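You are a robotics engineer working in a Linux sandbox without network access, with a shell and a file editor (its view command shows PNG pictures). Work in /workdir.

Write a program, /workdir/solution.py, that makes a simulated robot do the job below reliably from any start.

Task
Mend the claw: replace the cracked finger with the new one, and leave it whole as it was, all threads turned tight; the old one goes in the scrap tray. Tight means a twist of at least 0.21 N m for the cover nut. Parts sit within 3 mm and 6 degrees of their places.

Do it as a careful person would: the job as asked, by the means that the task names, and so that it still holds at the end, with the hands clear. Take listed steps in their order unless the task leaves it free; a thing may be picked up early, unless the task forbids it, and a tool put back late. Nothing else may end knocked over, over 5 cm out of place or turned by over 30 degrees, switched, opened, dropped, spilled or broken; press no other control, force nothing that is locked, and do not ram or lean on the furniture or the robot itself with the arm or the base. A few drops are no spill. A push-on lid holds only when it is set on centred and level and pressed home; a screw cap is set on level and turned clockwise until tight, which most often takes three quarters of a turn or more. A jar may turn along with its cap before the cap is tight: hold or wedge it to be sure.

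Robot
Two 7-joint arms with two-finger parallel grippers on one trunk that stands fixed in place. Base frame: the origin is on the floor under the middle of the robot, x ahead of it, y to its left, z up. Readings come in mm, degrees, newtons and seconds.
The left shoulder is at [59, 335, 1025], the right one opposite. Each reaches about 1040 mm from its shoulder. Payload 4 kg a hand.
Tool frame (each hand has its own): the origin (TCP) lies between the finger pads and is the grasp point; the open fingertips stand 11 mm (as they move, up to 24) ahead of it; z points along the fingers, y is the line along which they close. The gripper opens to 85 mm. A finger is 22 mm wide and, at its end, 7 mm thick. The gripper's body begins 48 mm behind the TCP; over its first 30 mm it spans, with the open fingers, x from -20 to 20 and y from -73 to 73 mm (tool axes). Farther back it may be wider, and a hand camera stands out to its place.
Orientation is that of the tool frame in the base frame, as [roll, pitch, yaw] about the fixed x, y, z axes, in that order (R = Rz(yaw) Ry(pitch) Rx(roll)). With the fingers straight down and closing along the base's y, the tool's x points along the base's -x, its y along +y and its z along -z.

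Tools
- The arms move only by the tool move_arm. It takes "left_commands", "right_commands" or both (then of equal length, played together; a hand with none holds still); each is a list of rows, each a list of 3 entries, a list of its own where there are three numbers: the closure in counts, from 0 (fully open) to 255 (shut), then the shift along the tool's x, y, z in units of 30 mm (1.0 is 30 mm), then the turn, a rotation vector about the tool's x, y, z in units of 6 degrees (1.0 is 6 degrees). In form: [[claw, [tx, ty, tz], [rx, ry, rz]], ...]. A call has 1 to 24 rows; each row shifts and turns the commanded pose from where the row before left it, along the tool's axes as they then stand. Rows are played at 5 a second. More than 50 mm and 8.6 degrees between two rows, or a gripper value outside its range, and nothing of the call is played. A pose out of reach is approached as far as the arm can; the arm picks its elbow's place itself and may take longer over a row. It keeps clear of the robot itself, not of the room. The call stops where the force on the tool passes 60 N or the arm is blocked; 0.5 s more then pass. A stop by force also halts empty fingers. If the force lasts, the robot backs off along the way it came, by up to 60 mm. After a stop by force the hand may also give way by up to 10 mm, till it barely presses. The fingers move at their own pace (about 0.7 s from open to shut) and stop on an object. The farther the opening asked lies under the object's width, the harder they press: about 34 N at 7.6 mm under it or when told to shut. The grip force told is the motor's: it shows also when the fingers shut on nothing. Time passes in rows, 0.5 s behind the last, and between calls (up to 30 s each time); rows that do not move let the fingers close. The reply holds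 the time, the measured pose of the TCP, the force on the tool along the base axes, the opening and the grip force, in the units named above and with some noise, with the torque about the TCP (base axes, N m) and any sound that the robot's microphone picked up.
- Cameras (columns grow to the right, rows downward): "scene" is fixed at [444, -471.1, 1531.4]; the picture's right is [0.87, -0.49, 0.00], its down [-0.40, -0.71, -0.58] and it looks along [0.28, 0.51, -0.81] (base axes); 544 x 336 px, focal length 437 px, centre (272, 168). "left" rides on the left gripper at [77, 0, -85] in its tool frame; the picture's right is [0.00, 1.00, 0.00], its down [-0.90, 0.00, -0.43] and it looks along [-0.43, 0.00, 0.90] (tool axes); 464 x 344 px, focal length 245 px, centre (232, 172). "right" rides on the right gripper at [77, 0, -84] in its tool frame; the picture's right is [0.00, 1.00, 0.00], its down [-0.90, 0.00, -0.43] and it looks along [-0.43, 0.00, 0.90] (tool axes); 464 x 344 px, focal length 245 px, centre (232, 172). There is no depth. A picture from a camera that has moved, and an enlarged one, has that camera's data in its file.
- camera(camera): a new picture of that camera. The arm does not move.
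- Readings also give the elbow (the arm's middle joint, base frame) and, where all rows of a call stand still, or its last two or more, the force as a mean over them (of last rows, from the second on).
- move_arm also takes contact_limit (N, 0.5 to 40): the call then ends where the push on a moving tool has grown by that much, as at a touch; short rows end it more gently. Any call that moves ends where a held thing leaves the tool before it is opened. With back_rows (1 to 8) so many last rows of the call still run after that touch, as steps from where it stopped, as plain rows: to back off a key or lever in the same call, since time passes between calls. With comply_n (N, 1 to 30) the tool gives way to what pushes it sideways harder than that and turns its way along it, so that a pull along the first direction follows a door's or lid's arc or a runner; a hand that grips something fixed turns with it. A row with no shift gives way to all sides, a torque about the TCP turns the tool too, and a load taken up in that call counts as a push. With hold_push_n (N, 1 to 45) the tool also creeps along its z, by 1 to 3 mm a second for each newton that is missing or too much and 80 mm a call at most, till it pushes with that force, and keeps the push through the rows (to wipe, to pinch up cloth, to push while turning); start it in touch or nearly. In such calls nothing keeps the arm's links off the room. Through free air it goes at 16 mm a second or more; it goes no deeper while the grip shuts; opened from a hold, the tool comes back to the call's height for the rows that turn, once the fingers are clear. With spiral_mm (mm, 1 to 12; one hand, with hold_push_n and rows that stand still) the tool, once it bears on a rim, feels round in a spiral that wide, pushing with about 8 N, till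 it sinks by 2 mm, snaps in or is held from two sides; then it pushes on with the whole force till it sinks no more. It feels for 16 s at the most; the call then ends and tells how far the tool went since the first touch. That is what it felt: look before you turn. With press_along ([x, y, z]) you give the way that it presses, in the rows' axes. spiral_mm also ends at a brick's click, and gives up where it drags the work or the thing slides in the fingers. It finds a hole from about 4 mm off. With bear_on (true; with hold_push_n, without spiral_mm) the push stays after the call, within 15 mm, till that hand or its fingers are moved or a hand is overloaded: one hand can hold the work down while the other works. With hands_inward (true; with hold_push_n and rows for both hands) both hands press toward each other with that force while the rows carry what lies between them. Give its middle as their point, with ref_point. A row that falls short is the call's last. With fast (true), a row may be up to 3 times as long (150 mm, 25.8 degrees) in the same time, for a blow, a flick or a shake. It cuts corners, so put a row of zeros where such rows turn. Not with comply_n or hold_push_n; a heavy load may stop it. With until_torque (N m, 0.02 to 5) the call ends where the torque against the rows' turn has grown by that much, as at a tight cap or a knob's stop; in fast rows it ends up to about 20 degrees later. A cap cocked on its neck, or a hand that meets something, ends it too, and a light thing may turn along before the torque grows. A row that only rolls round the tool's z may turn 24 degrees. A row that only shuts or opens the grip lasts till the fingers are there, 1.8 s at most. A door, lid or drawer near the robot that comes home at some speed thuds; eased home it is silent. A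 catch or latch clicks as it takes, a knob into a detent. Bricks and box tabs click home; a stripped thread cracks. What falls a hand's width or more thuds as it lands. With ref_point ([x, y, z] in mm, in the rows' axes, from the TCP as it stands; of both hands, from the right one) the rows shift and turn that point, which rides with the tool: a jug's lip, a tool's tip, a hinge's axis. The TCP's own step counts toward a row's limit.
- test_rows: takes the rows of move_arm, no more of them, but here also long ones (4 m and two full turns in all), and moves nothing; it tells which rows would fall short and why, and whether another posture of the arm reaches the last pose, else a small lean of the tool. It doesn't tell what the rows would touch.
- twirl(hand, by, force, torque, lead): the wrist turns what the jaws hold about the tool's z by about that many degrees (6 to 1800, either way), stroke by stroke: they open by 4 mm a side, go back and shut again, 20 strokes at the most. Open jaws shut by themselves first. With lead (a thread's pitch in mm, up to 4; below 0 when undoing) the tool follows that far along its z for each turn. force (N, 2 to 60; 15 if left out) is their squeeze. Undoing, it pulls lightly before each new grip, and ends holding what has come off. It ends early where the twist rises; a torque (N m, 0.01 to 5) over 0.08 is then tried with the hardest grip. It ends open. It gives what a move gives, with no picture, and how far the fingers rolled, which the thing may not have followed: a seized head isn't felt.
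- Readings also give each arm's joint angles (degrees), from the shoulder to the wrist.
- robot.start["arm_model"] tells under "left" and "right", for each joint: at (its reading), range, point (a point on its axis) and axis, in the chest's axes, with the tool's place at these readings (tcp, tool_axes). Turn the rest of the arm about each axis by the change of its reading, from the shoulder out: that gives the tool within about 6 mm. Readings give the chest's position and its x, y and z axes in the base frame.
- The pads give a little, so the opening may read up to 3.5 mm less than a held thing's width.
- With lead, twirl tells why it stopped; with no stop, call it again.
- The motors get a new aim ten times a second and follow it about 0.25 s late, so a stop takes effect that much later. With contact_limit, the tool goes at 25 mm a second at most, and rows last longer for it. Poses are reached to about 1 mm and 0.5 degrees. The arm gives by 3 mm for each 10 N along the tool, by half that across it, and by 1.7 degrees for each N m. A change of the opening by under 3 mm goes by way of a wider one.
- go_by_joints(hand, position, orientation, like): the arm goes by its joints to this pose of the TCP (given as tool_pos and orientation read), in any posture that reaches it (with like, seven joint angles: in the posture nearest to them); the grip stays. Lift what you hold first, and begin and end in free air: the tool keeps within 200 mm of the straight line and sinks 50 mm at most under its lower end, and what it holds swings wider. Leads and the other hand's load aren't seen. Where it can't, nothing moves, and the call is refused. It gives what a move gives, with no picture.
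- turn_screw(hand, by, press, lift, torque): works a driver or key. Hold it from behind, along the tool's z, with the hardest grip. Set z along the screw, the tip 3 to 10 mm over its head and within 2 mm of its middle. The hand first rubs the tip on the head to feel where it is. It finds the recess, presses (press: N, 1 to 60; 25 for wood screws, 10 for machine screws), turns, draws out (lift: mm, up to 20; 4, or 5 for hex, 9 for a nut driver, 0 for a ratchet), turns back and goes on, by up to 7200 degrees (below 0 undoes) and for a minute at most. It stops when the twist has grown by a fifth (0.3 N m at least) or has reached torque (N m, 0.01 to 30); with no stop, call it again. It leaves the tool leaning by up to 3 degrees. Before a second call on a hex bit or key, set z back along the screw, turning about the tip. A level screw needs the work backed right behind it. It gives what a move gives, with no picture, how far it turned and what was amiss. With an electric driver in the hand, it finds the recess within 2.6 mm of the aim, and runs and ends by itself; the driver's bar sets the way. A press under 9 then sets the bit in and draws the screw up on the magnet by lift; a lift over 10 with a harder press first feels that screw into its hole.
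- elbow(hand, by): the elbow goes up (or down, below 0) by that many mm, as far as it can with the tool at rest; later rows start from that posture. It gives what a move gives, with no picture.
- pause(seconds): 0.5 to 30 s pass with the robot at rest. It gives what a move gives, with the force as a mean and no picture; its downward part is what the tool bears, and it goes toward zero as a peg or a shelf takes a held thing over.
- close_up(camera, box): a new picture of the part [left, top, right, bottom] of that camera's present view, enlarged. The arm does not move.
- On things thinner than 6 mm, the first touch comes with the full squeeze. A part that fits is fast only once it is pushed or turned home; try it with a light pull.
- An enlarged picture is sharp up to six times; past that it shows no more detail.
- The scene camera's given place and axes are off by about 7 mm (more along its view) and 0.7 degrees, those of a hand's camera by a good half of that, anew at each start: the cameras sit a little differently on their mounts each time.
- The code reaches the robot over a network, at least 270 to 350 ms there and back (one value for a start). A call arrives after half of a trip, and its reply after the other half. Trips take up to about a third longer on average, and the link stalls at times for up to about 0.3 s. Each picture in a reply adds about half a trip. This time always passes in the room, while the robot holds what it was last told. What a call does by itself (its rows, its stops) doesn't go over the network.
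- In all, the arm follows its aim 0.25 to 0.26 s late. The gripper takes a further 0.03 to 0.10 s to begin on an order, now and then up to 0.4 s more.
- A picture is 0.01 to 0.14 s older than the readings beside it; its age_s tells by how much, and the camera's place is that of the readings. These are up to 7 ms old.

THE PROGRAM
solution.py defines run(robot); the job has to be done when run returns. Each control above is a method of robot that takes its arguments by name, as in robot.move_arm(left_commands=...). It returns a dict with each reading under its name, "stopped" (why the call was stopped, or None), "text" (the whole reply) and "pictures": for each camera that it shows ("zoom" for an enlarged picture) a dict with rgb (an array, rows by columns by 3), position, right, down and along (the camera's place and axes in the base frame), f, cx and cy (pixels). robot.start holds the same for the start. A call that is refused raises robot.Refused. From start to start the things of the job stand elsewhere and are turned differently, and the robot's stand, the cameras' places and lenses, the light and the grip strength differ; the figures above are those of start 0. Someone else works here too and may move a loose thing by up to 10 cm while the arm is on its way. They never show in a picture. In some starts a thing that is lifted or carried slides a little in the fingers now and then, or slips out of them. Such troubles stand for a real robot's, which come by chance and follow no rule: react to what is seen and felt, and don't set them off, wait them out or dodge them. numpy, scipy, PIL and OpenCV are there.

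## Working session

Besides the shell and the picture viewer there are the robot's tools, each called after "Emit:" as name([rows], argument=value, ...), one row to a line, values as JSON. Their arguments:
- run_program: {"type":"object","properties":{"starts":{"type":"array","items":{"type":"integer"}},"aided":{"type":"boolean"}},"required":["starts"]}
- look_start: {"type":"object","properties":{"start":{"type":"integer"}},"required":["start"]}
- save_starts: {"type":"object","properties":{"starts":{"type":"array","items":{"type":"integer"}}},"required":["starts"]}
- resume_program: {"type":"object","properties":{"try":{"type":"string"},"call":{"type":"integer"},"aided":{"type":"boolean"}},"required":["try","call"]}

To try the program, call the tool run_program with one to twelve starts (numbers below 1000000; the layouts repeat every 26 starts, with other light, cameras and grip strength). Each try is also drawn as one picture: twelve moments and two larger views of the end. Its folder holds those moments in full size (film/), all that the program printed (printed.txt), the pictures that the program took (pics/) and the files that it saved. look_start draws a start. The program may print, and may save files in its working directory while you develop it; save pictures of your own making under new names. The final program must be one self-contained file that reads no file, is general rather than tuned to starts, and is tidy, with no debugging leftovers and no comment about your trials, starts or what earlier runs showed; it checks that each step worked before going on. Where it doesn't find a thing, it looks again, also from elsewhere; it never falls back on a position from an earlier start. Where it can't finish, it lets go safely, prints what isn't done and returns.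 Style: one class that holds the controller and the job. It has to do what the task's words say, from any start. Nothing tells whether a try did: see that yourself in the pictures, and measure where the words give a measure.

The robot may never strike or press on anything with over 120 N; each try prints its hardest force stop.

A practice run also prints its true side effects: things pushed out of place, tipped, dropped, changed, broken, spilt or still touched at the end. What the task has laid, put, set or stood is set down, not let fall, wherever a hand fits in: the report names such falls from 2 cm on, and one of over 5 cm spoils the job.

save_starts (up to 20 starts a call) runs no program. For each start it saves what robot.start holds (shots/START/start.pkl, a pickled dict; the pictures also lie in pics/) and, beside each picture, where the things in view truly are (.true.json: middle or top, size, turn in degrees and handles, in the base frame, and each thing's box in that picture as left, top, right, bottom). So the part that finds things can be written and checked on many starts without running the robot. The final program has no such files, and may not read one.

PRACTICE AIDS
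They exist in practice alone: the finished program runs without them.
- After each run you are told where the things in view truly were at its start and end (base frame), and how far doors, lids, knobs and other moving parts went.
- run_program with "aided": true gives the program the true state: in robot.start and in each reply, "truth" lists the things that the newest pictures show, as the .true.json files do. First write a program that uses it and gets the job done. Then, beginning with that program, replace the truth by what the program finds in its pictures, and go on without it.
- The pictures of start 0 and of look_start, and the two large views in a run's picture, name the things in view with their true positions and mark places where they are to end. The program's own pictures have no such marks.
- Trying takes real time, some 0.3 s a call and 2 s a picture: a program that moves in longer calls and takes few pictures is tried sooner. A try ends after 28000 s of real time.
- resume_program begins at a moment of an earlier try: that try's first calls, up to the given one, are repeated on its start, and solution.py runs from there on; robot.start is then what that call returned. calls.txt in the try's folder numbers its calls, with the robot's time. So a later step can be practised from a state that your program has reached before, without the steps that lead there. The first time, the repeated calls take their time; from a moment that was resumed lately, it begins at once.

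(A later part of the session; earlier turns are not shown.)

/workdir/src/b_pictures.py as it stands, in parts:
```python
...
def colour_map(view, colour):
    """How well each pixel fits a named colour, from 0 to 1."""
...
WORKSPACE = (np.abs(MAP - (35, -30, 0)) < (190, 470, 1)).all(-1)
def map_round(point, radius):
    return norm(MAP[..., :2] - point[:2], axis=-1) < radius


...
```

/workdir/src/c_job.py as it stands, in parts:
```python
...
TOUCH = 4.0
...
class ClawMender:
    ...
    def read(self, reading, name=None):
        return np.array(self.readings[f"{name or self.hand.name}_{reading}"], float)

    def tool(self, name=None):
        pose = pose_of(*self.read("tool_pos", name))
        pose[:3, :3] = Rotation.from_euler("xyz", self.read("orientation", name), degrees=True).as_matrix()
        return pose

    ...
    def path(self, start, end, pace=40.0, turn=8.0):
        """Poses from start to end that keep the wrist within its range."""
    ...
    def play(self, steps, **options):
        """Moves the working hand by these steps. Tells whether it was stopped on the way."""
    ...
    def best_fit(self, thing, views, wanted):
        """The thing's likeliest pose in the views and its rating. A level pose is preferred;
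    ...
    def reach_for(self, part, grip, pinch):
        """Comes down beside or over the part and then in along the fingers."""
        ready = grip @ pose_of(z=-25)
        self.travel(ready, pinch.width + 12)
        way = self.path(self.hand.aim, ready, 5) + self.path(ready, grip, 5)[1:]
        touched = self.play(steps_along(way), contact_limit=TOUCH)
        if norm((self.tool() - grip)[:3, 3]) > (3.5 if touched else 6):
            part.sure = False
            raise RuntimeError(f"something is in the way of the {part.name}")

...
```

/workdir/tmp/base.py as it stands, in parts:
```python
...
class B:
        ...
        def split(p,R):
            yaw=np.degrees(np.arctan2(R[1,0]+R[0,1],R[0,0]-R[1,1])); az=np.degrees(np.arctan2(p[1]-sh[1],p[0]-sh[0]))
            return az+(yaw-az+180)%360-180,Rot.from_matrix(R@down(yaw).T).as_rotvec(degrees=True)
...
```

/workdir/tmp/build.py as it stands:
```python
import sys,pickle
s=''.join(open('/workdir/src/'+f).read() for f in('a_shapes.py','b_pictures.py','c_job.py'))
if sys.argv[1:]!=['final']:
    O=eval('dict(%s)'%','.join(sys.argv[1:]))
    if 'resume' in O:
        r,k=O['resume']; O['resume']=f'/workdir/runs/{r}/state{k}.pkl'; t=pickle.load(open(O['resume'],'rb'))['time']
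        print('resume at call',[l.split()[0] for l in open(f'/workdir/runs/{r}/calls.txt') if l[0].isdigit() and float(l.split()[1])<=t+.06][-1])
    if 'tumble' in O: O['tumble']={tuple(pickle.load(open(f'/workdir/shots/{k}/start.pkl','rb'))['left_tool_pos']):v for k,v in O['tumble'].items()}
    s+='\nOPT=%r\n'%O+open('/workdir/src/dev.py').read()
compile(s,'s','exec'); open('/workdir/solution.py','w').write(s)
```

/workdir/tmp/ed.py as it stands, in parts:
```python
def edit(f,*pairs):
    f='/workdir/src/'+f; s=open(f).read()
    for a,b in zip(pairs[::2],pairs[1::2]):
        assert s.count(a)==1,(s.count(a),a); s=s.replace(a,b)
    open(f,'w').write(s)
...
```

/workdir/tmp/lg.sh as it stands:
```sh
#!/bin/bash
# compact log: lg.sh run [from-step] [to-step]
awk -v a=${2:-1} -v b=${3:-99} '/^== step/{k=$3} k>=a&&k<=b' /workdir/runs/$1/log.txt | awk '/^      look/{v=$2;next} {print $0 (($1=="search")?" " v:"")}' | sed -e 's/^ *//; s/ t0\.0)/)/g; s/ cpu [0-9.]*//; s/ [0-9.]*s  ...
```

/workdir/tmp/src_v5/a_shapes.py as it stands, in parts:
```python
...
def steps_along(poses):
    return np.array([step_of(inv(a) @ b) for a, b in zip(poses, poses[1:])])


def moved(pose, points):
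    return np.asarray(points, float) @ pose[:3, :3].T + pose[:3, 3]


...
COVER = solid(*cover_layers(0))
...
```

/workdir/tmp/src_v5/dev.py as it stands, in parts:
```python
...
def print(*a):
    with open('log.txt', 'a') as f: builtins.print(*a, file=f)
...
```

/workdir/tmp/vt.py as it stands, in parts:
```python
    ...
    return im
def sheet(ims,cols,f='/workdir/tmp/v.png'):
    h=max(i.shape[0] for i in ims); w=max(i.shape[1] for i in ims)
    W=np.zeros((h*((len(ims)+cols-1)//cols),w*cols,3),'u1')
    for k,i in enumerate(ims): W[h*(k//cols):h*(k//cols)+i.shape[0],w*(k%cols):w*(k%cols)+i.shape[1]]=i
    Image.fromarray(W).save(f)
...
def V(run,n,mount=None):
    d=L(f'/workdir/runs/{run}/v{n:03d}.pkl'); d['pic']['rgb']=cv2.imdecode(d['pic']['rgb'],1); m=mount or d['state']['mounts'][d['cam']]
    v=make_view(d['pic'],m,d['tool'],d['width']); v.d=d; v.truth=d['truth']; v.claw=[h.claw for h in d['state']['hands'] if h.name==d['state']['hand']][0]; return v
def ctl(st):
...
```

```bash
cd /workdir; cp -r src tmp/src_v6; for d in runs/027_*; do echo "== $d: $(tail -3 $d/log.txt | grep -i 'mended\|not done') twist $(grep -B1 '  screw_down' $d/log.txt | grep -o 'twist.*' | awk '{print $NF}' | xargs)"; grep -B3 Setback $d/log.txt | sed 's/^ *//' | cut -c1-150 | grep -v "^--\|^look\|thud" | awk '{a[NR]=$0} /Setback/{if($0!~/slipped/)for(i=l+1;i<NR;i++)print "    " a[i]; print; l=NR}'; done
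```

```text
== runs/027_start28: The claw is mended. twist 0.47 0.49
== runs/027_start33: The claw is mended. twist 0.39 0.45
    search NUT 1 (-81.2 109.4 0.0 y-72.3 t0.0) score 0.83 0.4s
    confirm l nut t758 -> 1.0 (-81.2 109.4 0.0 y-72.3 t0.0) w 85.2 TRUE off [0.5 0.5 0. ] y 21 t 0
    choose_grip l nut t758 -> (-81.2 109.4 28.0 y-30.1 t180.0) cpu 0.2 0
Setback: the fingers missed the nut.
== runs/027_start34: The claw is mended. twist 0.4 0.33
== runs/027_start37: The claw is mended. twist 0.39 0.44
    search OLD_FINGER 1 (-0.3 19.8 24.0 y-0.2 t0.0) score 0.50 0.3s
    confirm r cracked finger t358 -> 1.0 (-0.3 19.8 24.0 y-0.2 t0.0) w 85.3 TRUE off [-0.   1.2  0.4] y 0 t 0
    choose_grip r cracked finger t358 -> (-50.2 26.9 51.5 y2.8 t180.0) cpu 0.0 0
Setback: something is in the way of the cracked finger.
    search OLD_FINGER 1 (0.1 19.5 24.0 y-0.4 t0.0) score 0.50 0.3s
    confirm r cracked finger t394 -> 1.0 (0.1 19.5 24.0 y-0.4 t0.0) w 84.7 TRUE off [-0.2  1.5  0.4] y 0 t 0
    choose_grip r cracked finger t394 -> (-49.9 26.7 51.5 y2.6 t180.0) cpu 0.0 0
Setback: something is in the way of the cracked finger.
== runs/027_start48: The claw is mended. twist 0.36 0.44
    search COVER 1 (-102.4 225.5 0.0 y-16.7 t0.0) score 0.67 0.3s
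    confirm r cover t456 -> 1.0 (-102.4 225.5 0.0 y-16.7 t0.0) w 84.7 TRUE off [ 0.9 -0.7 -0.1] y -17 t 0
    choose_grip r cover t456 -> (-81.3 219.2 32.4 y73.3 t180.0) cpu 0.1 0
Setback: the fingers missed the cover.
== runs/027_start52: The claw is mended. twist 0.35 0.34
== runs/027_start55: The claw is mended. twist 0.35 0.51
== runs/027_start58: The claw is mended. twist 0.36 0.44
== runs/027_start60: The claw is mended. twist 0.4 0.5
    ERR 483.1 [15.1  0.  57.2 -0.   0.1 -0. ] rows 3 tot [-15.2  -0.1 -58.    0.    0.    0. ] []
    ! right hand out of reach, approached as far as the arm can: row 1 (row 1: the arm would meet the other arm; short by 20.0 mm and 0.0 degrees)
    JOINTS [12.  6. -2. 98.  0. 76.  1.] [16.  6.  0. 98.  0. 75.  0.]
Setback: the arm did not get where it was sent.
== runs/027_start65: The claw is mended. twist 0.33 0.38
Setback: the new finger slipped out of the fingers.
    search NUT 1 (-40.6 129.1 0.0 y-72.3 t0.0) score 0.00 0.5s
    confirm l nut t857 -> 0.0 (-40.6 129.1 0.0 y-72.3 t0.0) w 84.9 TRUE off [77.9 29.8  0.3] y 21 t 0
Setback: the nut is not where it was.
== runs/027_start76: The claw is mended. twist 0.42 0.34
== runs/027_start78: The claw is mended. twist 0.39 0.33
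Setback: the cover slipped out of the fingers.
```

```bash
cd /workdir && tmp/lg.sh 027_start37 6 6 | cut -c1-160 | head -40; echo; tmp/lg.sh 027_start60 5 6 | cut -c1-200
```

```text
== step 6 t 355.9
choose_grip r cracked finger t356 -> (-50.0 26.9 51.5 y3.0 t180.0) 0
OLD_FINGER 1 (-0.3 19.8 24.0 y-0.2) 0.50 v020
confirm r cracked finger t358 -> 1.0 (-0.3 19.8 24.0 y-0.2) w 85.3 TRUE off [-0. 1.2 0.4] y 0 t 0
choose_grip r cracked finger t358 -> (-50.2 26.9 51.5 y2.8 t180.0) 0
Setback: something is in the way of the cracked finger.
FIT 1 (-0.1 19.8 24.0 y0.2) 0.34 v021
FIT 2 (0.0 20.0 24.0 y-0.1) 0.42 v023
examine r cracked finger t380 -> 1.0 (0.0 20.0 24.0 y-0.1) w 84.7 TRUE off [-0.3 1.3 0.4] y 0 t 0
choose_grip r cracked finger t380 -> (-50.0 26.9 51.5 y2.9 t180.0) 0
OLD_FINGER 1 (0.1 19.5 24.0 y-0.4) 0.50 v024
confirm r cracked finger t394 -> 1.0 (0.1 19.5 24.0 y-0.4) w 84.7 TRUE off [-0.2 1.5 0.4] y 0 t 0
choose_grip r cracked finger t394 -> (-49.9 26.7 51.5 y2.6 t180.0) 0
Setback: something is in the way of the cracked finger.
FIT 1 (0.6 24.3 24.5 y-0.1 t17.2) 0.39 v025
FIT 2 (0.0 19.9 24.0 y-0.1) 0.41 v027
examine r cracked finger t417 -> 1.0 (0.0 19.9 24.0 y-0.1) w 85.2 TRUE off [-0.3 1.3 0.4] y 0 t 0
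choose_grip r cracked finger t417 -> (-50.0 26.9 51.5 y2.9 t180.0) 0
OLD_FINGER 1 (0.1 19.5 24.0 y-0.4) 0.50 v028
confirm r cracked finger t430 -> 1.0 (0.1 19.5 24.0 y-0.4) w 85.2 TRUE off [-0.2 1.5 0.4] y 0 t 0
choose_grip r cracked finger t430 -> (-49.9 26.7 51.5 y2.6 t180.0) 0
OLD_FINGER 1 (-0.0 19.7 24.0 y0.8) 0.46 v029
confirm r cracked finger t438 -> 1.0 (-0.0 19.7 24.0 y0.8) w 14.6 TRUE off [0.3 2. 0.4] y 1 t 0
pick r cracked finger t441 -> 1.0 (-0.1 19.7 66.1 y0.8) w 14.6 TRUE off [-0.6 1.9 0.3] y 1 t 0
TRAY 1 (32.7 -219.5 0.0 y-0.2) 0.51 v030
confirm r tray t445 -> 1.0 (32.7 -219.5 0.0 y-0.2) w 14.6 TRUE off [-2.1 1.5 -0.1] y 0 t 0
set_down r cracked finger t454 (74.8 -218.3 4.0 y-1.7) w 26.1 TRUE off [0.1 2.1 0.4] y -1 t 0
OLD_FINGER 1 (74.9 -218.2 4.0 y-1.2) 0.63 v031
confirm r cracked finger t455 -> 1.0 (74.9 -218.2 4.0 y-1.2) w 85.0 TRUE off [0.1 2.3 0.4] y -1 t 0

== step 5 t 396.2
choose_grip l collar t396 -> (0.0 20.0 68.5 y-90.0 t180.0) 0
COLLAR 1 (-0.4 19.9 40.0 y-0.0) 0.82 v025
confirm l collar t398 -> 1.0 (-0.4 19.9 40.0 y-0.0) w 84.6 TRUE off [0.6 1. 0.3] y 0 t 0
choose_grip l collar t398 -> (-0.4 19.9 68.5 y-90.0 t180.0) 0
COLLAR 1 (0.0 20.0 40.0 y-0.0) 0.83 v026
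confirm l collar t405 -> 1.0 (0.0 20.0 40.0 y-0.0) w 18.1 TRUE off [0.2 0.9 0.3] y 0 t 0
pick l collar t407 -> 1.0 (0.4 19.6 64.7 y-0.0 t0.1) w 18.1 TRUE off [-0.1 0.3 -0.4] y 0 t 0
choose_place l collar t407 -> (-80.0 120.0 29.2 y1.9 t179.9)
set_down l collar t420 (-79.4 117.6 0.0 y92.1) w 29.6 TRUE off [-0.8 1. 0.3] y 92 t 0
== step 6 t 419.8
choose_grip r cracked finger t422 -> (-50.0 26.9 51.5 y3.0 t180.0) 0
OLD_FINGER 1 (-0.4 20.2 24.0 y0.1) 0.50 v027
confirm r cracked finger t425 -> 1.0 (-0.4 20.2 24.0 y0.1) w 85.3 TRUE off [-1.1 -0.3 0.3] y 0 t 0
choose_grip r cracked finger t425 -> (-50.4 27.0 51.5 y3.1 t180.0) 0
OLD_FINGER 1 (0.3 20.1 24.0 y0.0) 0.47 v028
confirm r cracked finger t432 -> 1.0 (0.3 20.1 24.0 y0.0) w 14.3 TRUE off [-1.8 -0.3 0.3] y 0 t 0
pick r cracked finger t436 -> 1.0 (0.5 20.9 66.6 y-0.1 t0.1) w 14.3 TRUE off [-1. -0.1 -0.3] y 0 t 0
TRAY 1 (33.5 -219.1 0.0 y-0.1) 0.51 v029
confirm r tray t440 -> 1.0 (33.5 -219.1 0.0 y-0.1) w 14.3 TRUE off [-2. -0.7 -0.2] y 0 t 0
set_down r cracked finger t449 (75.9 -217.0 4.0 y-3.2) w 25.4 TRUE off [-1.6 0.8 0.3] y -3 t 0
OLD_FINGER 1 (76.0 -216.7 4.0 y-2.8) 0.62 v030
confirm r cracked finger t451 -> 1.0 (76.0 -216.7 4.0 y-2.8) w 84.9 TRUE off [-1.7 0.7 0.3] y -3 t 0
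```

```bash
cd /workdir && awk '$2>355 && $2<405' runs/027_start37/calls.txt | xargs; tmp/lg.sh 027_start60 7 7 | cut -c1-200; cat > solution.py <<'E'
def run(robot):
    print('\n'.join(l for l in robot.start['text'].split('\n') if not l.startswith(('left_','chest'))))
E
```

```text
143 355.9 s move_arm 144 357.9 s move_arm 145 358.2 s close_up 146 360.2 s move_arm 147 363.8 s move_arm 148 365.3 s move_arm 149 368.3 s move_arm 150 368.6 s camera 151 376.5 s move_arm 152 376.8 s close_up 153 380.4 s move_arm 154 380.7 s close_up 155 394.1 s move_arm 156 394.4 s close_up 157 395.9 s move_arm 158 399.4 s move_arm 159 400.9 s move_arm 160 404.1 s move_arm 161 404.4 s camera
== step 7 t 450.6
swing_of r blue finger t453 -> 0.0 (0.0 -20.0 24.0 y0.0) w 84.9 TRUE off [-1.6 -0.8 0.3] y 0 t 0
choose_grip r new finger t453 -> (141.5 -37.9 29.3 y129.8 t152.4) 0
NEW_FINGER 1 (127.6 1.6 0.0 y126.9) 0.62 v032
confirm r new finger t461 -> 1.0 (127.6 1.6 0.0 y126.9) w 84.9 TRUE off [-1. -0.5 0.3] y 127 t 0
choose_grip r new finger t461 -> (141.9 -38.1 29.3 y129.9 t152.4) 0
pick r new finger t474 -> 0.0 (122.9 1.4 43.1 y131.8 t10.9) w 15.0 TRUE off [-0.7 0.3 0.8] y 131 t 8
choose_place r new finger t474 -> (-120.0 90.0 32.4 y119.7 t155.2)
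ERR 482.1 [-3.3 -0.2 -8.8 0.1 10.1 -0.1] rows 2 tot [ 2.8 0. 12.7 -0. -12.4 -0. ] []
! right hand out of reach, approached as far as the arm can: row 1 (row 1: the arm would meet the other arm; short by 4.0 mm and 4.0 degrees)
ERR 483.1 [15.1 0. 57.2 -0. 0.1 -0. ] rows 3 tot [-15.2 -0.1 -58. 0. 0. 0. ] []
! right hand out of reach, approached as far as the arm can: row 1 (row 1: the arm would meet the other arm; short by 20.0 mm and 0.0 degrees)
JOINTS [12. 6. -2. 98. 0. 76. 1.] [16. 6. 0. 98. 0. 75. 0.]
Setback: the arm did not get where it was sent.
choose_place r new finger t487 -> (-130.0 30.0 32.4 y74.7 t155.2)
set_down r new finger t504 (-110.6 67.0 -0.4 y71.8 t0.7) w 26.4 TRUE off [-0.2 1.2 0.5] y 72 t 0
FIT 1 (-109.7 68.1 0.0 y71.7) 0.59 v033
FIT 2 (-109.6 68.0 0.0 y71.9) 0.58 v035
examine l new finger t522 -> 1.0 (-109.6 68.0 0.0 y71.9) w 85.0 TRUE off [0.1 1. 0.3] y 72 t 0
choose_grip r new finger t533 -> (-131.7 22.6 27.5 y74.9 t180.0) 0
NEW_FINGER 1 (-109.5 67.8 0.0 y72.0) 0.64 v036
confirm r new finger t536 -> 1.0 (-109.5 67.8 0.0 y72.0) w 84.7 TRUE off [-1.5 0.4 0.3] y 72 t 0
choose_grip r new finger t536 -> (-131.6 22.4 27.5 y75.0 t180.0) 0
NEW_FINGER 1 (-108.7 68.2 0.0 y72.9) 0.53 v037
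confirm r new finger t544 -> 1.0 (-108.7 68.2 0.0 y72.9) w 14.4 TRUE off [-2. -0.7 0.3] y 73 t 0
pick r new finger t548 -> 1.0 (-109.7 68.2 44.6 y73.0 t0.1) w 14.4 TRUE off [-2.1 -0.7 -0.2] y 73 t 0
choose_place r new finger t548 -> (0.0 -110.0 28.2 y14.7 t180.0)
set_down r new finger t559 (49.7 -105.2 0.0 y13.1) w 25.5 TRUE off [-0.6 1.6 0.3] y 13 t 0
swing_of r blue finger t561 -> 0.0 (0.0 -20.0 24.0 y0.0) w 84.9 TRUE off [-1.6 -0.8 0.3] y 0 t 0
choose_grip r new finger t561 -> (-0.5 -109.8 27.5 y16.1 t180.0) 0
NEW_FINGER 1 (50.4 -103.9 0.0 y12.9) 0.65 v039
confirm r new finger t563 -> 1.0 (50.4 -103.9 0.0 y12.9) w 84.9 TRUE off [-1.3 0.2 0.3] y 13 t 0
choose_grip r new finger t563 -> (0.2 -108.4 27.5 y15.9 t180.0) 0
NEW_FINGER 1 (50.7 -103.7 0.0 y13.1) 0.50 v040
confirm r new finger t571 -> 1.0 (50.7 -103.7 0.0 y13.1) w 14.5 TRUE off [-1.5 0.1 0.3] y 13 t 0
pick r new finger t574 -> 1.0 (51.1 -104.6 45.2 y13.1) w 14.5 TRUE off [-1.9 -0. 0.1] y 13 t 0
slide_on r new finger t583 (0.7 19.8 24.1 y-0.2 t0.1) w 14.5 F [ 0.5 -0.5 0.2] TRUE off [-2.2 -0.1 0.3] y 0 t 0
swing_of r new finger t588 -> -0.5 (0.0 20.0 24.0 y-0.5) w 84.4 TRUE off [-1.5 -0.5 0.3] y 0 t 0
swing_of r blue finger t589 -> 0.0 (0.0 -20.0 24.0 y0.0) w 84.4 TRUE off [-1.6 -0.8 0.3] y 0 t 0
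swing_of r blue finger t591 -> 0.0 (0.0 -20.0 24.0 y0.0) w 84.4 TRUE off [-1.6 -0.8 0.3] y 0 t 0
```

Emit:
resume_program(try="027_start37", call=147)

```text
start 37: the program ran to its end; ended at 364 s after 0 calls; force stops 0; side effects: none; picture: runs/028_start37/film.png
truly, at the start (base frame, mm): pinion middle [446.0, -545.0, 772.0], turned -120.0 degrees; blue finger middle [364.0, -516.0, 772.0], turned -135.0 degrees; new finger middle [681.0, -358.0, 748.0], turned 145.0 degrees; brass collar middle [393.0, -549.0, 788.0], turned -135.0 degrees; claw cover middle [416.0, -544.0, 807.0], turned -135.0 degrees; cover nut middle [465.0, -513.0, 809.0], turned -135.0 degrees; cover nut middle [386.0, -593.0, 809.0], turned -135.0 degrees; cracked finger middle [390.0, -493.0, 772.0], turned -135.0 degrees; scrap top [274.0, -713.0, 744.0], turned -135.0 degrees; door lever middle [609.0, 59.0, 1021.0], turned to -0.0 degrees (shut 0.0, open 40.0); door middle [404.0, 263.0, 999.0], turned to 0.0 degrees (shut 0.0, open 100.0); scrap tray middle [274.0, -713.0, 752.0], turned -135.0 degrees; leaflet middle [571.0, -801.0, 873.0], turned -141.0 degrees
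truly, at the end (base frame, mm): pinion middle [446.0, -545.0, 772.0], turned -120.0 degrees; blue finger middle [364.0, -516.0, 772.0], turned -135.0 degrees; new finger middle [681.0, -358.0, 748.0], turned 145.0 degrees; brass collar middle [281.0, -536.0, 748.0], turned -179.0 degrees; brass collar middle [393.0, -549.0, 788.0], turned -135.0 degrees; claw cover middle [522.0, -352.0, 750.0], turned -135.0 degrees; cover nut middle [536.0, -451.0, 748.0], turned -116.0 degrees; cover nut middle [429.0, -403.0, 748.0], turned -97.0 degrees; cracked finger middle [390.0, -493.0, 772.0], turned -135.0 degrees; scrap top [274.0, -713.0, 744.0], turned -135.0 degrees; door middle [404.0, 263.0, 999.0], turned to 0.0 degrees (shut 0.0, open 100.0); scrap tray middle [274.0, -713.0, 752.0], turned -135.0 degrees; door lever middle [609.0, 59.0, 1021.0], turned to -0.0 degrees (shut 0.0, open 40.0); leaflet middle [571.0, -801.0, 873.0], turned -141.0 degrees
truly, parts that move: door lever turns from 0 (shut) to 40 (open) degrees: -0 at the start, -0 to -0 on the way, -0 at the end; door turns from 0 (shut) to 100 (open) degrees: 0 at the start, 0 to 0 on the way, 0 at the end
time_s: 363.8
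right_tool_pos: [391.1, -482.4, 794.5]
right_orientation: [180.0, -0.2, -42.2]
right_contact_force: [0.1, 0.0, 0.2]
right_torque: [-0.02, -0.01, -0.01]
right_gripper_width: 25.9
right_grasp_force: 0.1
right_joint angles: [-39.3, 33.5, -19.8, 120.7, 22.7, 29.2, -39.7]
right_elbow: [233.1, -478.2, 1375.3]
right joints allow a turn about the tool's z of: [220.0, -260.0]
stopped in row 12 (right hand): the force on the tool changed by as much as was asked; the commanded pose now lies on the row's line, as far along as the tool got
```

Emit:
resume_program(try="027_start37", call=158)

```text
start 37: the program ran to its end; ended at 400 s after 0 calls; force stops 0; side effects: none; picture: runs/029_start37/film.png
truly, at the start (base frame, mm): pinion middle [446.0, -545.0, 772.0], turned -120.0 degrees; blue finger middle [364.0, -516.0, 772.0], turned -135.0 degrees; new finger middle [681.0, -358.0, 748.0], turned 145.0 degrees; brass collar middle [393.0, -549.0, 788.0], turned -135.0 degrees; claw cover middle [416.0, -544.0, 807.0], turned -135.0 degrees; cover nut middle [465.0, -513.0, 809.0], turned -135.0 degrees; cover nut middle [386.0, -593.0, 809.0], turned -135.0 degrees; cracked finger middle [390.0, -493.0, 772.0], turned -135.0 degrees; scrap top [274.0, -713.0, 744.0], turned -135.0 degrees; door lever middle [609.0, 59.0, 1021.0], turned to -0.0 degrees (shut 0.0, open 40.0); door middle [404.0, 263.0, 999.0], turned to 0.0 degrees (shut 0.0, open 100.0); scrap tray middle [274.0, -713.0, 752.0], turned -135.0 degrees; leaflet middle [571.0, -801.0, 873.0], turned -141.0 degrees
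truly, at the end (base frame, mm): pinion middle [446.0, -545.0, 772.0], turned -120.0 degrees; blue finger middle [364.0, -516.0, 772.0], turned -135.0 degrees; new finger middle [681.0, -358.0, 748.0], turned 145.0 degrees; brass collar middle [281.0, -536.0, 748.0], turned -179.0 degrees; brass collar middle [393.0, -549.0, 788.0], turned -135.0 degrees; claw cover middle [522.0, -352.0, 750.0], turned -135.0 degrees; cover nut middle [536.0, -451.0, 748.0], turned -116.0 degrees; cover nut middle [429.0, -403.0, 748.0], turned -97.0 degrees; cracked finger middle [390.0, -493.0, 772.0], turned -135.0 degrees; scrap top [274.0, -713.0, 744.0], turned -135.0 degrees; door middle [404.0, 263.0, 999.0], turned to 0.0 degrees (shut 0.0, open 100.0); scrap tray middle [274.0, -713.0, 752.0], turned -135.0 degrees; door lever middle [609.0, 59.0, 1021.0], turned to -0.0 degrees (shut 0.0, open 40.0); leaflet middle [571.0, -801.0, 873.0], turned -141.0 degrees
truly, parts that move: door lever turns from 0 (shut) to 40 (open) degrees: -0 at the start, -0 to -0 on the way, -0 at the end; door turns from 0 (shut) to 100 (open) degrees: 0 at the start, 0 to 0 on the way, 0 at the end
time_s: 399.4
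right_tool_pos: [391.9, -482.0, 794.6]
right_orientation: [179.9, -0.2, -42.3]
right_contact_force: [0.1, -0.1, 0.8]
right_torque: [-0.02, -0.02, -0.01]
right_gripper_width: 25.9
right_grasp_force: 0.1
right_joint angles: [-34.7, 32.6, -13.5, 120.7, 15.7, 28.2, -33.0]
right_elbow: [241.1, -461.2, 1378.3]
right joints allow a turn about the tool's z of: [220.0, -260.0]
stopped in row 12 (right hand): the force on the tool changed by as much as was asked; the commanded pose now lies on the row's line, as far along as the tool got
```

```bash
cd /workdir && python - <<'E'
import sys; sys.path.insert(0,'/workdir/tmp')
from ed import *
edit('c_job.py','''        touched = self.play(steps_along(way), contact_limit=TOUCH)
        if norm((self.tool() - grip)[:3, 3]) > (3.5 if touched else 6):
''','''        self.play(steps_along(way), contact_limit=TOUCH)
        if norm((self.tool() - grip)[:3, 3]) > 5.5:
''')
E
ls shots | xargs; python tmp/build.py err=6 "tumble={7:{6:[('new',5)]},22:{6:[('new',5)]},19:{6:[('new',5)]},3:{4:[('cover',5)]},0:{4:[('cover',5)]},5:{4:[('cover',5)]}}"
```

```text
0 1 10 11 12 13 14 15 16 17 18 19 2 20 21 22 23 24 25 3 4 5 52 6 7 8 9
```

Emit:
run_program(starts=[7,22,19,3,0,5], aided=true)

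```text
start 7: the program ran to its end; ended at 1190 s after 456 calls; force stops 0; side effects: none; picture: runs/030_start7/film.png
truly, at the start (base frame, mm): pinion middle [701.0, -20.0, 772.0], turned -75.0 degrees; blue finger middle [622.0, -58.0, 772.0], turned -90.0 degrees; new finger middle [677.0, 114.0, 748.0], turned 26.0 degrees; brass collar middle [666.0, -20.0, 788.0], turned -90.0 degrees; brass collar middle [666.0, -60.0, 788.0], turned -90.0 degrees; claw cover middle [679.0, -40.0, 807.0], turned -90.0 degrees; cover nut middle [692.0, 16.0, 809.0], turned -90.0 degrees; cover nut middle [692.0, -96.0, 809.0], turned -90.0 degrees; cracked finger middle [624.0, -23.0, 772.0], turned -90.0 degrees; scrap top [698.0, -260.0, 744.0], turned -90.0 degrees; door lever middle [389.0, 522.0, 1021.0], turned to -0.0 degrees (shut 0.0, open 40.0); scrap tray middle [698.0, -260.0, 752.0], turned -90.0 degrees; purple t-shirt middle [662.0, -504.0, 764.0], its own corners (two of the hem, then the upper outer ends) [[594.0, -515.0, 741.0], [619.0, -512.0, 742.0], [695.0, -549.0, 741.0], [587.0, -395.0, 741.0]], the middle of its top edge [708.0, -454.0, 742.0], 20% lying open
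truly, at the end (base frame, mm): pinion middle [701.0, -21.0, 772.0], turned -72.0 degrees; blue finger middle [623.0, -64.0, 772.0], turned -82.0 degrees; new finger middle [597.0, 277.0, 748.0], turned -49.0 degrees; brass collar middle [666.0, 241.0, 748.0], turned -92.0 degrees; brass collar middle [666.0, -60.0, 788.0], turned -84.0 degrees; claw cover middle [574.0, 136.0, 750.0], turned 71.0 degrees; cover nut middle [586.0, 69.0, 748.0], turned -68.0 degrees; cover nut middle [573.0, -132.0, 748.0], turned -165.0 degrees; cracked finger middle [698.0, -260.0, 752.0], turned -96.0 degrees; scrap top [698.0, -260.0, 744.0], turned -90.0 degrees; door lever middle [389.0, 522.0, 1021.0], turned to -0.0 degrees (shut 0.0, open 40.0); scrap tray middle [698.0, -260.0, 752.0], turned -90.0 degrees; door middle [100.0, 522.0, 999.0], turned to 0.0 degrees (shut 0.0, open 100.0)
truly, parts that move: door lever turns from 0 (shut) to 40 (open) degrees: -0 at the start, -0 to -0 on the way, -0 at the end; door turns from 0 (shut) to 100 (open) degrees: 0 at the start, 0 to 0 on the way, 0 at the end

start 22: the program ran to its end; ended at 1176 s after 438 calls; force stops 0; side effects: none; picture: runs/030_start22/film.png
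truly, at the start (base frame, mm): blue finger middle [399.0, -551.0, 772.0], turned -135.0 degrees; new finger middle [614.0, -467.0, 748.0], turned -20.0 degrees; brass collar middle [428.0, -584.0, 788.0], turned -135.0 degrees; claw cover middle [452.0, -579.0, 807.0], turned -135.0 degrees; cover nut middle [501.0, -549.0, 809.0], turned -135.0 degrees; cover nut middle [421.0, -628.0, 809.0], turned -135.0 degrees; cracked finger middle [425.0, -528.0, 772.0], turned -135.0 degrees; scrap top [386.0, -692.0, 744.0], turned 44.0 degrees; door lever middle [644.0, 24.0, 1021.0], turned to -0.0 degrees (shut 0.0, open 40.0); door middle [440.0, 228.0, 999.0], turned to 0.0 degrees (shut 0.0, open 100.0); scrap tray middle [386.0, -692.0, 752.0], turned 44.0 degrees
truly, at the end (base frame, mm): pinion middle [481.0, -581.0, 772.0], turned -115.0 degrees; blue finger middle [400.0, -552.0, 772.0], turned -135.0 degrees; new finger middle [683.0, -314.0, 748.0], turned -141.0 degrees; brass collar middle [443.0, -424.0, 748.0], turned 149.0 degrees; brass collar middle [429.0, -584.0, 788.0], turned -138.0 degrees; claw cover middle [558.0, -342.0, 750.0], turned -151.0 degrees; cover nut middle [513.0, -420.0, 748.0], turned -100.0 degrees; cover nut middle [271.0, -781.0, 748.0], turned -129.0 degrees; cracked finger middle [386.0, -692.0, 752.0], turned -139.0 degrees; scrap top [386.0, -692.0, 744.0], turned 44.0 degrees; door middle [440.0, 228.0, 999.0], turned to 0.0 degrees (shut 0.0, open 100.0); scrap tray middle [386.0, -692.0, 752.0], turned 44.0 degrees; door lever middle [644.0, 24.0, 1021.0], turned to -0.0 degrees (shut 0.0, open 40.0)
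truly, parts that move: door lever turns from 0 (shut) to 40 (open) degrees: -0 at the start, -0 to -0 on the way, -0 at the end; door turns from 0 (shut) to 100 (open) degrees: 0 at the start, 0 to 0 on the way, 0 at the end

start 19: the program ran to its end; ended at 1287 s after 480 calls; force stops 0; side effects: none; picture: runs/030_start19/film.png
truly, at the start (base frame, mm): pinion middle [581.0, 411.0, 772.0], turned -30.0 degrees; blue finger middle [551.0, 329.0, 772.0], turned -45.0 degrees; new finger middle [485.0, 505.0, 748.0], turned 175.0 degrees; claw cover middle [579.0, 381.0, 807.0], turned -45.0 degrees; cover nut middle [549.0, 430.0, 809.0], turned -45.0 degrees; cover nut middle [628.0, 351.0, 809.0], turned -45.0 degrees; cracked finger middle [528.0, 355.0, 772.0], turned -45.0 degrees; scrap top [634.0, 259.0, 744.0], turned 126.0 degrees; leaflet middle [789.0, 642.0, 873.0], turned -53.0 degrees
truly, at the end (base frame, mm): pinion middle [581.0, 411.0, 772.0], turned -29.0 degrees; blue finger middle [549.0, 332.0, 772.0], turned -51.0 degrees; new finger middle [368.0, 636.0, 748.0], turned -59.0 degrees; brass collar middle [413.0, 583.0, 748.0], turned -41.0 degrees; brass collar middle [584.0, 357.0, 788.0], turned -53.0 degrees; claw cover middle [321.0, 492.0, 750.0], turned -56.0 degrees; cover nut middle [406.0, 504.0, 748.0], turned -19.0 degrees; cover nut middle [408.0, 407.0, 748.0], turned -91.0 degrees; cracked finger middle [636.0, 257.0, 752.0], turned -57.0 degrees; scrap top [635.0, 256.0, 744.0], turned 127.0 degrees; door lever middle [-24.0, 573.0, 1021.0], turned to -0.0 degrees (shut 0.0, open 40.0)
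truly, parts that move: door lever turns from 0 (shut) to 40 (open) degrees: -0 at the start, -0 to -0 on the way, -0 at the end

start 3: the program ran to its end; ended at 1316 s after 373 calls; force stops 0; side effects: none; picture: runs/030_start3/film.png
truly, at the start (base frame, mm): blue finger middle [622.0, -58.0, 772.0], turned -90.0 degrees; new finger middle [646.0, 91.0, 748.0], turned -47.0 degrees; brass collar middle [666.0, -20.0, 788.0], turned -90.0 degrees; brass collar middle [666.0, -60.0, 788.0], turned -90.0 degrees; claw cover middle [679.0, -40.0, 807.0], turned -90.0 degrees; cover nut middle [692.0, 16.0, 809.0], turned -90.0 degrees; cover nut middle [692.0, -96.0, 809.0], turned -90.0 degrees; cracked finger middle [624.0, -23.0, 772.0], turned -90.0 degrees; scrap top [698.0, -260.0, 744.0], turned -90.0 degrees; scrap tray middle [698.0, -260.0, 752.0], turned -90.0 degrees; purple t-shirt middle [662.0, -504.0, 764.0], its own corners (two of the hem, then the upper outer ends) [[594.0, -515.0, 741.0], [619.0, -512.0, 742.0], [695.0, -549.0, 741.0], [587.0, -395.0, 741.0]], the middle of its top edge [708.0, -454.0, 742.0], 20% lying open
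truly, at the end (base frame, mm): pinion middle [701.0, -20.0, 772.0], turned -72.0 degrees; blue finger middle [622.0, -59.0, 772.0], turned -88.0 degrees; new finger middle [714.0, 115.0, 748.0], turned -46.0 degrees; brass collar middle [666.0, -20.0, 788.0], turned -39.0 degrees; brass collar middle [665.0, -60.0, 788.0], turned -105.0 degrees; claw cover middle [690.0, -60.0, 796.0], turned 76.0 degrees; cover nut middle [588.0, 159.0, 748.0], turned -68.0 degrees; cover nut middle [576.0, -130.0, 748.0], turned -163.0 degrees; cracked finger middle [624.0, -23.0, 772.0], turned -90.0 degrees; scrap top [698.0, -260.0, 744.0], turned -90.0 degrees; scrap tray middle [698.0, -260.0, 752.0], turned -90.0 degrees; door middle [100.0, 522.0, 999.0], turned to 0.0 degrees (shut 0.0, open 100.0)
truly, parts that move: door turns from 0 (shut) to 100 (open) degrees: 0 at the start, 0 to 0 on the way, 0 at the end

start 0: the program ran to its end; ended at 903 s after 302 calls; force stops 0; side effects: none; picture: runs/030_start0/film.png
truly, at the start (base frame, mm): blue finger middle [622.0, -58.0, 772.0], turned -90.0 degrees; new finger middle [727.0, 103.0, 748.0], turned 123.0 degrees; brass collar middle [666.0, -20.0, 788.0], turned -90.0 degrees; brass collar middle [666.0, -60.0, 788.0], turned -90.0 degrees; claw cover middle [679.0, -40.0, 807.0], turned -90.0 degrees; cover nut middle [692.0, 16.0, 809.0], turned -90.0 degrees; cover nut middle [692.0, -96.0, 809.0], turned -90.0 degrees; cracked finger middle [624.0, -23.0, 772.0], turned -90.0 degrees; scrap top [679.0, -181.0, 744.0], turned -93.0 degrees; scrap tray middle [679.0, -181.0, 752.0], turned -93.0 degrees
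truly, at the end (base frame, mm): pinion middle [701.0, -20.0, 772.0], turned -74.0 degrees; blue finger middle [622.0, -58.0, 772.0], turned -90.0 degrees; new finger middle [727.0, 103.0, 748.0], turned 123.0 degrees; brass collar middle [666.0, -20.0, 788.0], turned -90.0 degrees; brass collar middle [666.0, -60.0, 788.0], turned -89.0 degrees; claw cover middle [582.0, -312.0, 750.0], turned -154.0 degrees; cover nut middle [596.0, 79.0, 748.0], turned -69.0 degrees; cover nut middle [677.0, -319.0, 748.0], turned -120.0 degrees; cracked finger middle [624.0, -23.0, 772.0], turned -90.0 degrees; scrap top [679.0, -181.0, 744.0], turned -93.0 degrees; door middle [100.0, 522.0, 999.0], turned to 0.0 degrees (shut 0.0, open 100.0); scrap tray middle [679.0, -181.0, 752.0], turned -93.0 degrees
truly, parts that move: door turns from 0 (shut) to 100 (open) degrees: 0 at the start, 0 to 0 on the way, 0 at the end

start 5: the program ran to its end; ended at 1898 s after 442 calls; force stops 0; side effects: none; picture: runs/030_start5/film.png
truly, at the start (base frame, mm): blue finger middle [551.0, 329.0, 772.0], turned -45.0 degrees; new finger middle [351.0, 629.0, 748.0], turned 28.0 degrees; claw cover middle [579.0, 381.0, 807.0], turned -45.0 degrees; cover nut middle [549.0, 430.0, 809.0], turned -45.0 degrees; cover nut middle [628.0, 351.0, 809.0], turned -45.0 degrees; cracked finger middle [528.0, 355.0, 772.0], turned -45.0 degrees; scrap top [748.0, 239.0, 744.0], turned -45.0 degrees; leaflet middle [689.0, 625.0, 873.0], turned -44.0 degrees
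truly, at the end (base frame, mm): pinion middle [580.0, 411.0, 772.0], turned -30.0 degrees; blue finger middle [551.0, 329.0, 772.0], turned -45.0 degrees; new finger middle [351.0, 629.0, 748.0], turned 28.0 degrees; brass collar middle [556.0, 386.0, 788.0], turned -45.0 degrees; brass collar middle [584.0, 358.0, 788.0], turned -45.0 degrees; claw cover middle [601.0, 524.0, 748.0], turned -9.0 degrees; cover nut middle [451.0, 420.0, 748.0], turned -18.0 degrees; cover nut middle [585.0, 244.0, 748.0], turned -48.0 degrees; cracked finger middle [528.0, 355.0, 772.0], turned -45.0 degrees; scrap top [748.0, 239.0, 744.0], turned -45.0 degrees; leaflet middle [690.0, 627.0, 873.0], turned -45.0 degrees; door lever middle [-24.0, 573.0, 1021.0], turned to -0.0 degrees (shut 0.0, open 40.0)
truly, parts that move: door lever turns from 0 (shut) to 40 (open) degrees: -0 at the start, -0 to -0 on the way, -0 at the end
```

```bash
cd /workdir; for n in 7 22 19 3 0 5; do d=runs/030_start$n; echo "$n drops $(grep -c INJECTED $d/log.txt) fixed $(grep -c FIXED $d/log.txt) turn_over $(grep -c turn_over $d/log.txt) gaveup $(grep -c 'GAVE UP' $d/log.txt)"; grep Setback $d/log.txt | sort | uniq -c | cut -c1-130; done; for n in 3 5; do echo "-- $n"; tmp/lg.sh 030_start$n | tac | sed '/INJECTED/q' | tac | grep -v "^FIT 1\|thud" | cut -c1-140 | head -22; done
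```

```text
7 drops 5 fixed 5 turn_over 3 gaveup 0
22 drops 5 fixed 5 turn_over 4 gaveup 0
19 drops 5 fixed 5 turn_over 3 gaveup 0
      2 Setback: something is in the way of the new finger.
3 drops 4 fixed 3 turn_over 0 gaveup 1
      3 Setback: something is in the way of the cover.
      1 Setback: the fingers missed the cover.
0 drops 5 fixed 5 turn_over 0 gaveup 0
5 drops 2 fixed 1 turn_over 0 gaveup 1
      3 Setback: the cover was not found.
      2 Setback: the fingers missed the cover.
-- 3
INJECTED DROP cover (18.4 -0.7 87.7 y-177.2 t0.4)
FIT 2 (24.7 -0.7 46.4 y179.9 t31.3) 0.51 v059
FIT 3 (24.7 -0.7 46.6 y179.9 t31.6) 0.51 v060
examine r cover t988 -> 1.0 (24.7 -0.7 46.6 y179.9 t31.6) w 85.3 TRUE off [-0.9 -0.6 0.3] y 180 t 32
swing_of r blue finger t1023 -> 4.0 (0.0 -20.0 24.0 y4.0) w 85.3 TRUE off [-0.4 -0.9 0.4] y 4 t 0
choose_grip r cover t1023 -> (14.9 -1.9 61.4 y89.9 t168.0) 1
Setback: the fingers missed the cover.
ERR 1035.7 [ 0.1 3.1 -6.1 -0.5 -0.2 -0.3] rows 1 tot [ 0. -0. -0. -0. -0. 0.] []
FIT 2 (25.0 -14.0 40.5 y-169.7 t55.2) 0.41 v064
FIT 3 (24.8 -14.0 40.2 y-169.8 t55.2) 0.42 v065
examine r cover t1087 -> 1.0 (24.8 -14.0 40.2 y-169.8 t55.2) w 85.6 TRUE off [-0.7 -0.8 0.6] y 166 t 54
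swing_of r blue finger t1121 -> 2.0 (0.0 -20.0 24.0 y2.0) w 85.6 TRUE off [-1.4 -0.5 0.4] y 2 t 0
choose_grip r cover t1121 -> (9.5 -16.1 84.0 y61.9 t156.0) 2
Setback: something is in the way of the cover.
FIT 2 (25.1 -14.2 40.8 y-169.7 t55.3) 0.40 v069
FIT 3 (24.9 -14.0 40.3 y-169.7 t55.3) 0.42 v070
examine r cover t1175 -> 1.0 (24.9 -14.0 40.3 y-169.7 t55.3) w 85.0 TRUE off [-0.9 -0.8 0.5] y 166 t 54
swing_of r blue finger t1208 -> 2.0 (0.0 -20.0 24.0 y2.0) w 85.0 TRUE off [-1.4 -0.5 0.4] y 2 t 0
choose_grip r cover t1208 -> (9.7 -16.1 84.1 y-118.0 t156.0) 2
Setback: something is in the way of the cover.
FIT 2 (25.1 -14.0 40.7 y-169.9 t55.3) 0.40 v074
FIT 3 (25.1 -14.0 40.0 y-170.3 t54.9) 0.42 v075
-- 5
INJECTED DROP cover (19.7 31.6 87.2 y25.2 t0.1)
FIT 2 (84.9 40.0 0.0 y177.0) 0.16 v036
examine l cover t601 -> 0.0 (19.7 31.6 87.2 y25.2 t0.1) w 84.9 TRUE off [ 34.9 106.4 -89.4] y 36 t 150
FIT 2 (83.8 -1.0 0.0 y176.8) 0.16 v039
examine l cover t642 -> 0.0 (19.7 31.6 87.2 y25.2 t0.1) w 84.9 TRUE off [ 34.9 106.4 -89.4] y 36 t 150
FIT 2 (38.2 39.2 0.0 y0.9) 0.14 v042
examine l cover t679 -> 0.0 (19.7 31.6 87.2 y25.2 t0.1) w 84.9 TRUE off [ 34.9 106.4 -89.4] y 36 t 150
FIT 2 (-43.6 -3.2 18.0 y93.9 t16.2) 0.11 v045
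examine l cover t719 -> 0.0 (19.7 31.6 87.2 y25.2 t0.1) w 84.9 TRUE off [ 34.9 106.4 -89.4] y 36 t 150
FIT 2 (183.0 162.6 23.3 y-0.6 t113.4) 0.21 v048
examine l cover t756 -> 0.0 (19.7 31.6 87.2 y25.2 t0.1) w 84.9 TRUE off [ 34.9 106.4 -89.4] y 36 t 150
FIT 2 (-12.8 42.2 52.4 y11.4 t107.6) 0.25 v051
examine l cover t789 -> 0.0 (19.7 31.6 87.2 y25.2 t0.1) w 84.9 TRUE off [ 34.9 106.4 -89.4] y 36 t 150
FIT 2 (38.6 -22.9 0.0 y7.8) 0.20 v054
examine l cover t828 -> 0.0 (19.7 31.6 87.2 y25.2 t0.1) w 84.9 TRUE off [ 34.9 106.4 -89.4] y 36 t 150
FIT 2 (-167.8 422.5 0.0 y91.0) 0.04 v058
examine l cover t885 -> 0.0 (19.7 31.6 87.2 y25.2 t0.1) w 84.9 TRUE off [ 34.9 106.4 -89.4] y 36 t 150
FIT 2 (120.9 -469.8 35.9 y-3.9 t122.3) 0.20 v061
examine l cover t918 -> 0.0 (19.7 31.6 87.2 y25.2 t0.1) w 84.9 TRUE off [ 34.9 106.4 -89.4] y 36 t 150
Setback: the cover was not found.
FIT 2 (-25.8 29.2 59.5 y-128.3 t64.2) 0.14 v064
examine l cover t961 -> 0.0 (19.7 31.6 87.2 y25.2 t0.1) w 84.9 TRUE off [ 34.9 106.4 -89.4] y 36 t 150
```

```bash
cd /workdir; cat tmp/show.py; cat > tmp/t17.py <<'E'
exec(open('/workdir/tmp/vt.py').read())
ims=[]
for n in (34,37,40):
    v=V('030_start5',n); ims.append(np.uint8(v.rgb))
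for n in (34,37,40):
    v=V('030_start5',n); ims.append(np.uint8(255*np.dstack([colour_map(v,'grey'),colour_map(v,'black'),0*v.clear])))
sheet(ims,3)
E
python tmp/t17.py
```

```text
exec(open('/workdir/tmp/vt.py').read())
ims=[]
for a in sys.argv[2:]:
    r,ns=a.split(':')
    for n in ns.split(','): ims.append(draw(V(r,int(n)),[],1))
sheet(ims,int(sys.argv[1]))
```

View /workdir/tmp/v.png

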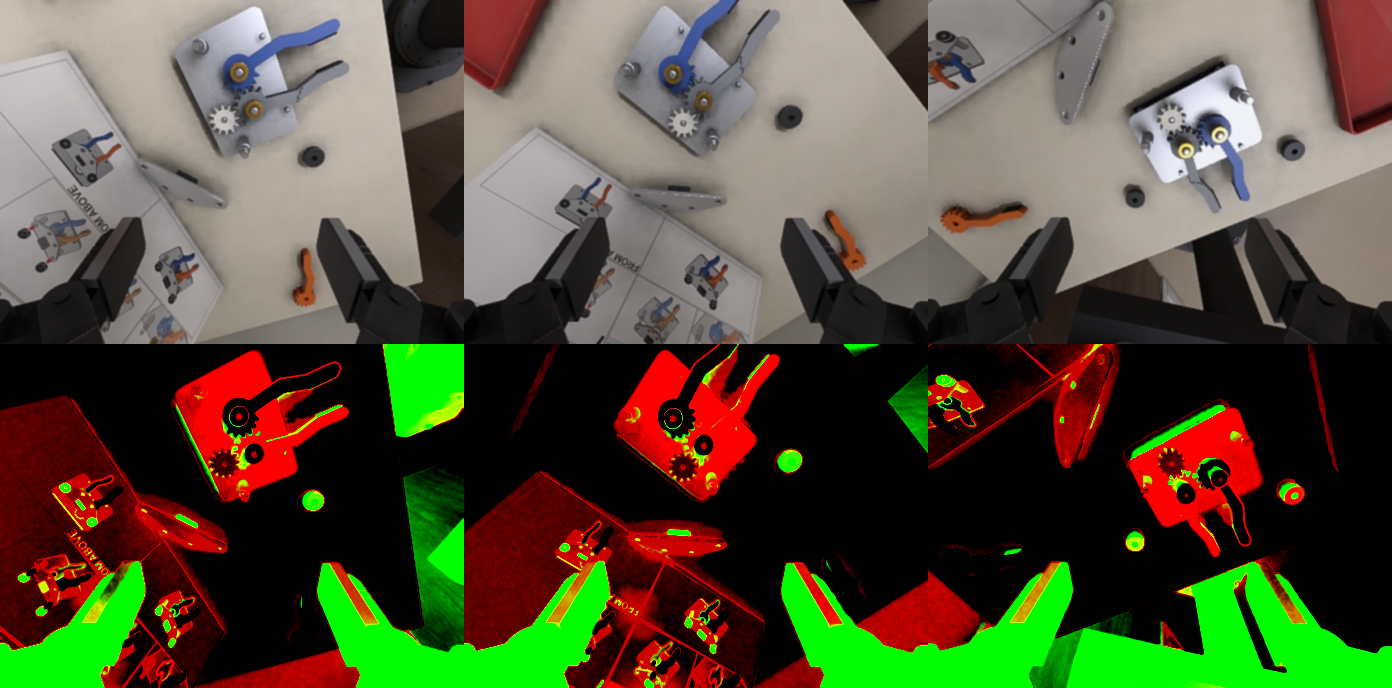

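```bash
cd /workdir && grep "wide" runs/030_start5/log.txt | awk '{print $2}' | xargs; cat > tmp/t18.py <<'E'
exec(open('/workdir/tmp/vt.py').read())
from multiprocessing import Pool
cv2.setNumThreads(1)
def job(n):
    v=V('030_start5',n); s=ctl(v.d['state']); o=[n]
    for w in (WORKSPACE&map_round((30,30),260), WORKSPACE&map_round((30,30),260)&~map_round((0,0),95)):
        t=time.process_time(); p,sc=s.best_fit(s.cover,[v],w); o+=[moved(p,COVER.middle).round(),round(np.degrees(np.arccos(p[2,2]))),round(float(sc),2),'%.0fs'%(time.process_time()-t)]
    return o
for o in Pool(4).map(job,(34,37,40,43,46,62,65,68,71,74)): print(*o)
E
nproc; OMP_NUM_THREADS=1 python tmp/t18.py; for r in 030_start5 030_start3 030_start0; do tmp/lg.sh $r | grep -A0 "INJ\|^examine.*cover.*> 1\|choose_grip . cover\|Setback\|FIXED" | grep -v "t180.0) 0" | sed -E 's/ w [0-9.]+//; s/TRUE off//; s/ cover t[0-9]+ ->//; s/([0-9])\.[0-9]([^0-9])/\1\2/g' | head -24; done | cut -c1-90
```

```text
v001 v003 v005 v010 v013 v020 v025 v029 v034 v037 v040 v043 v046 v049 v052 v055 v056 v059 v062 v065 v068 v073 v076 v077 v081 v084 v087 v090 v093 v096 v099 v103 v106 v109 v112 v115 v118 v121 v124 v127 v130
2
--
--
--
--
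INJECTED DROP cover (17 -67 85 y17 t0)
--
examine l 1 (67 -53 20 y-31 t32)  [-0 0 -0] y -32 t 33
--
choose_grip l (91 -73 41 y-121 t163) 0
--
examine l 1 (-37 185 0 y49)  [-0 0 -0] y 49 t 0
--
Setback: the fingers missed the cover.
--
examine l 1 (-17 137 0 y51)  [ 0 0 -0] y 52 t 0
--
--
FIXED
INJECTED DROP cover (19 31 87 y25 t0)
--
Setback: the cover was not found.
--
examine l 1 (144 96 9 y-144 t150)  [0 0 1] y 36 t 150
--
--
--
--
--
INJECTED DROP cover (25 -9 86 y-153 t0)
--
examine r 1 (-13 -17 55 y-177 t24)  [-0 -1. 1] y -177 t 25
--
choose_grip r (-46 -19 75 y93 t156) 0
--
examine l 1 (-97 87 0 y175)  [0 0 0] y 176 t 0
--
--
FIXED
INJECTED DROP cover (26 34 85 y-157 t0)
--
examine r 1 (25 31 47 y-126 t29)  [-0 0 0] y -128 t 30
--
choose_grip r (13 29 90 y-36 t152) 0
--
examine l 1 (-121 110 0 y-34)  [ 0 -0 0] y -34 t 0
--
--
FIXED
--
--
--
--
INJECTED DROP cover (28 24 86 y-164 t0)
--
examine r 1 (110 -2 0 y-177)  [-1 -0 -0] y -177 t 0
choose_grip r (88 -14 36 y92 t155) 0
--
choose_grip r (88 -14 36 y92 t155) 0
--
examine r 1 (-67 -305 0 y115)  [-2 0 -0] y 116 t 0
--
--
FIXED
INJECTED DROP cover (-9 -13 87 y-152 t0)
--
examine r 1 (-35 -68 24 y-119 t0)  [-1 -0 0] y -120 t 0
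--
--
FIXED
INJECTED DROP cover (-43 -18 87 y10 t0)
--
examine r 1 (-49 -16 39 y4 t0)  [-1 0 0] y 4 t 0/workdir/tmp/t18.py:7: RuntimeWarning: invalid value encountered in arccos
  t=time.process_time(); p,sc=s.best_fit(s.cover,[v],w); o+=[moved(p,COVER.middle).round(),round(np.degrees(np.arccos(p[2,2]))),round(float(sc),2),'%.0fs'%(time.process_time()-t)]
multiprocessing.pool.RemoteTraceback: 
"""
Traceback (most recent call last):
  File "/workdir/tmp/t18.py", line 7, in job
    t=time.process_time(); p,sc=s.best_fit(s.cover,[v],w); o+=[moved(p,COVER.middle).round(),round(np.degrees(np.arccos(p[2,2]))),round(float(sc),2),'%.0fs'%(time.process_time()-t)]
                                                                                             ~~~~~^^^^^^^^^^^^^^^^^^^^^^^^^^^^^^^
ValueError: cannot convert float NaN to integer
"""

The above exception was the direct cause of the following exception:

Traceback (most recent call last):
  File "/workdir/tmp/t18.py", line 9, in <module>
    for o in Pool(4).map(job,(34,37,40,43,46,62,65,68,71,74)): print(*o)
             ~~~~~~~~~~~^^^^^^^^^^^^^^^^^^^^^^^^^^^^^^^^^^^^^
ValueError: cannot convert float NaN to integer
```

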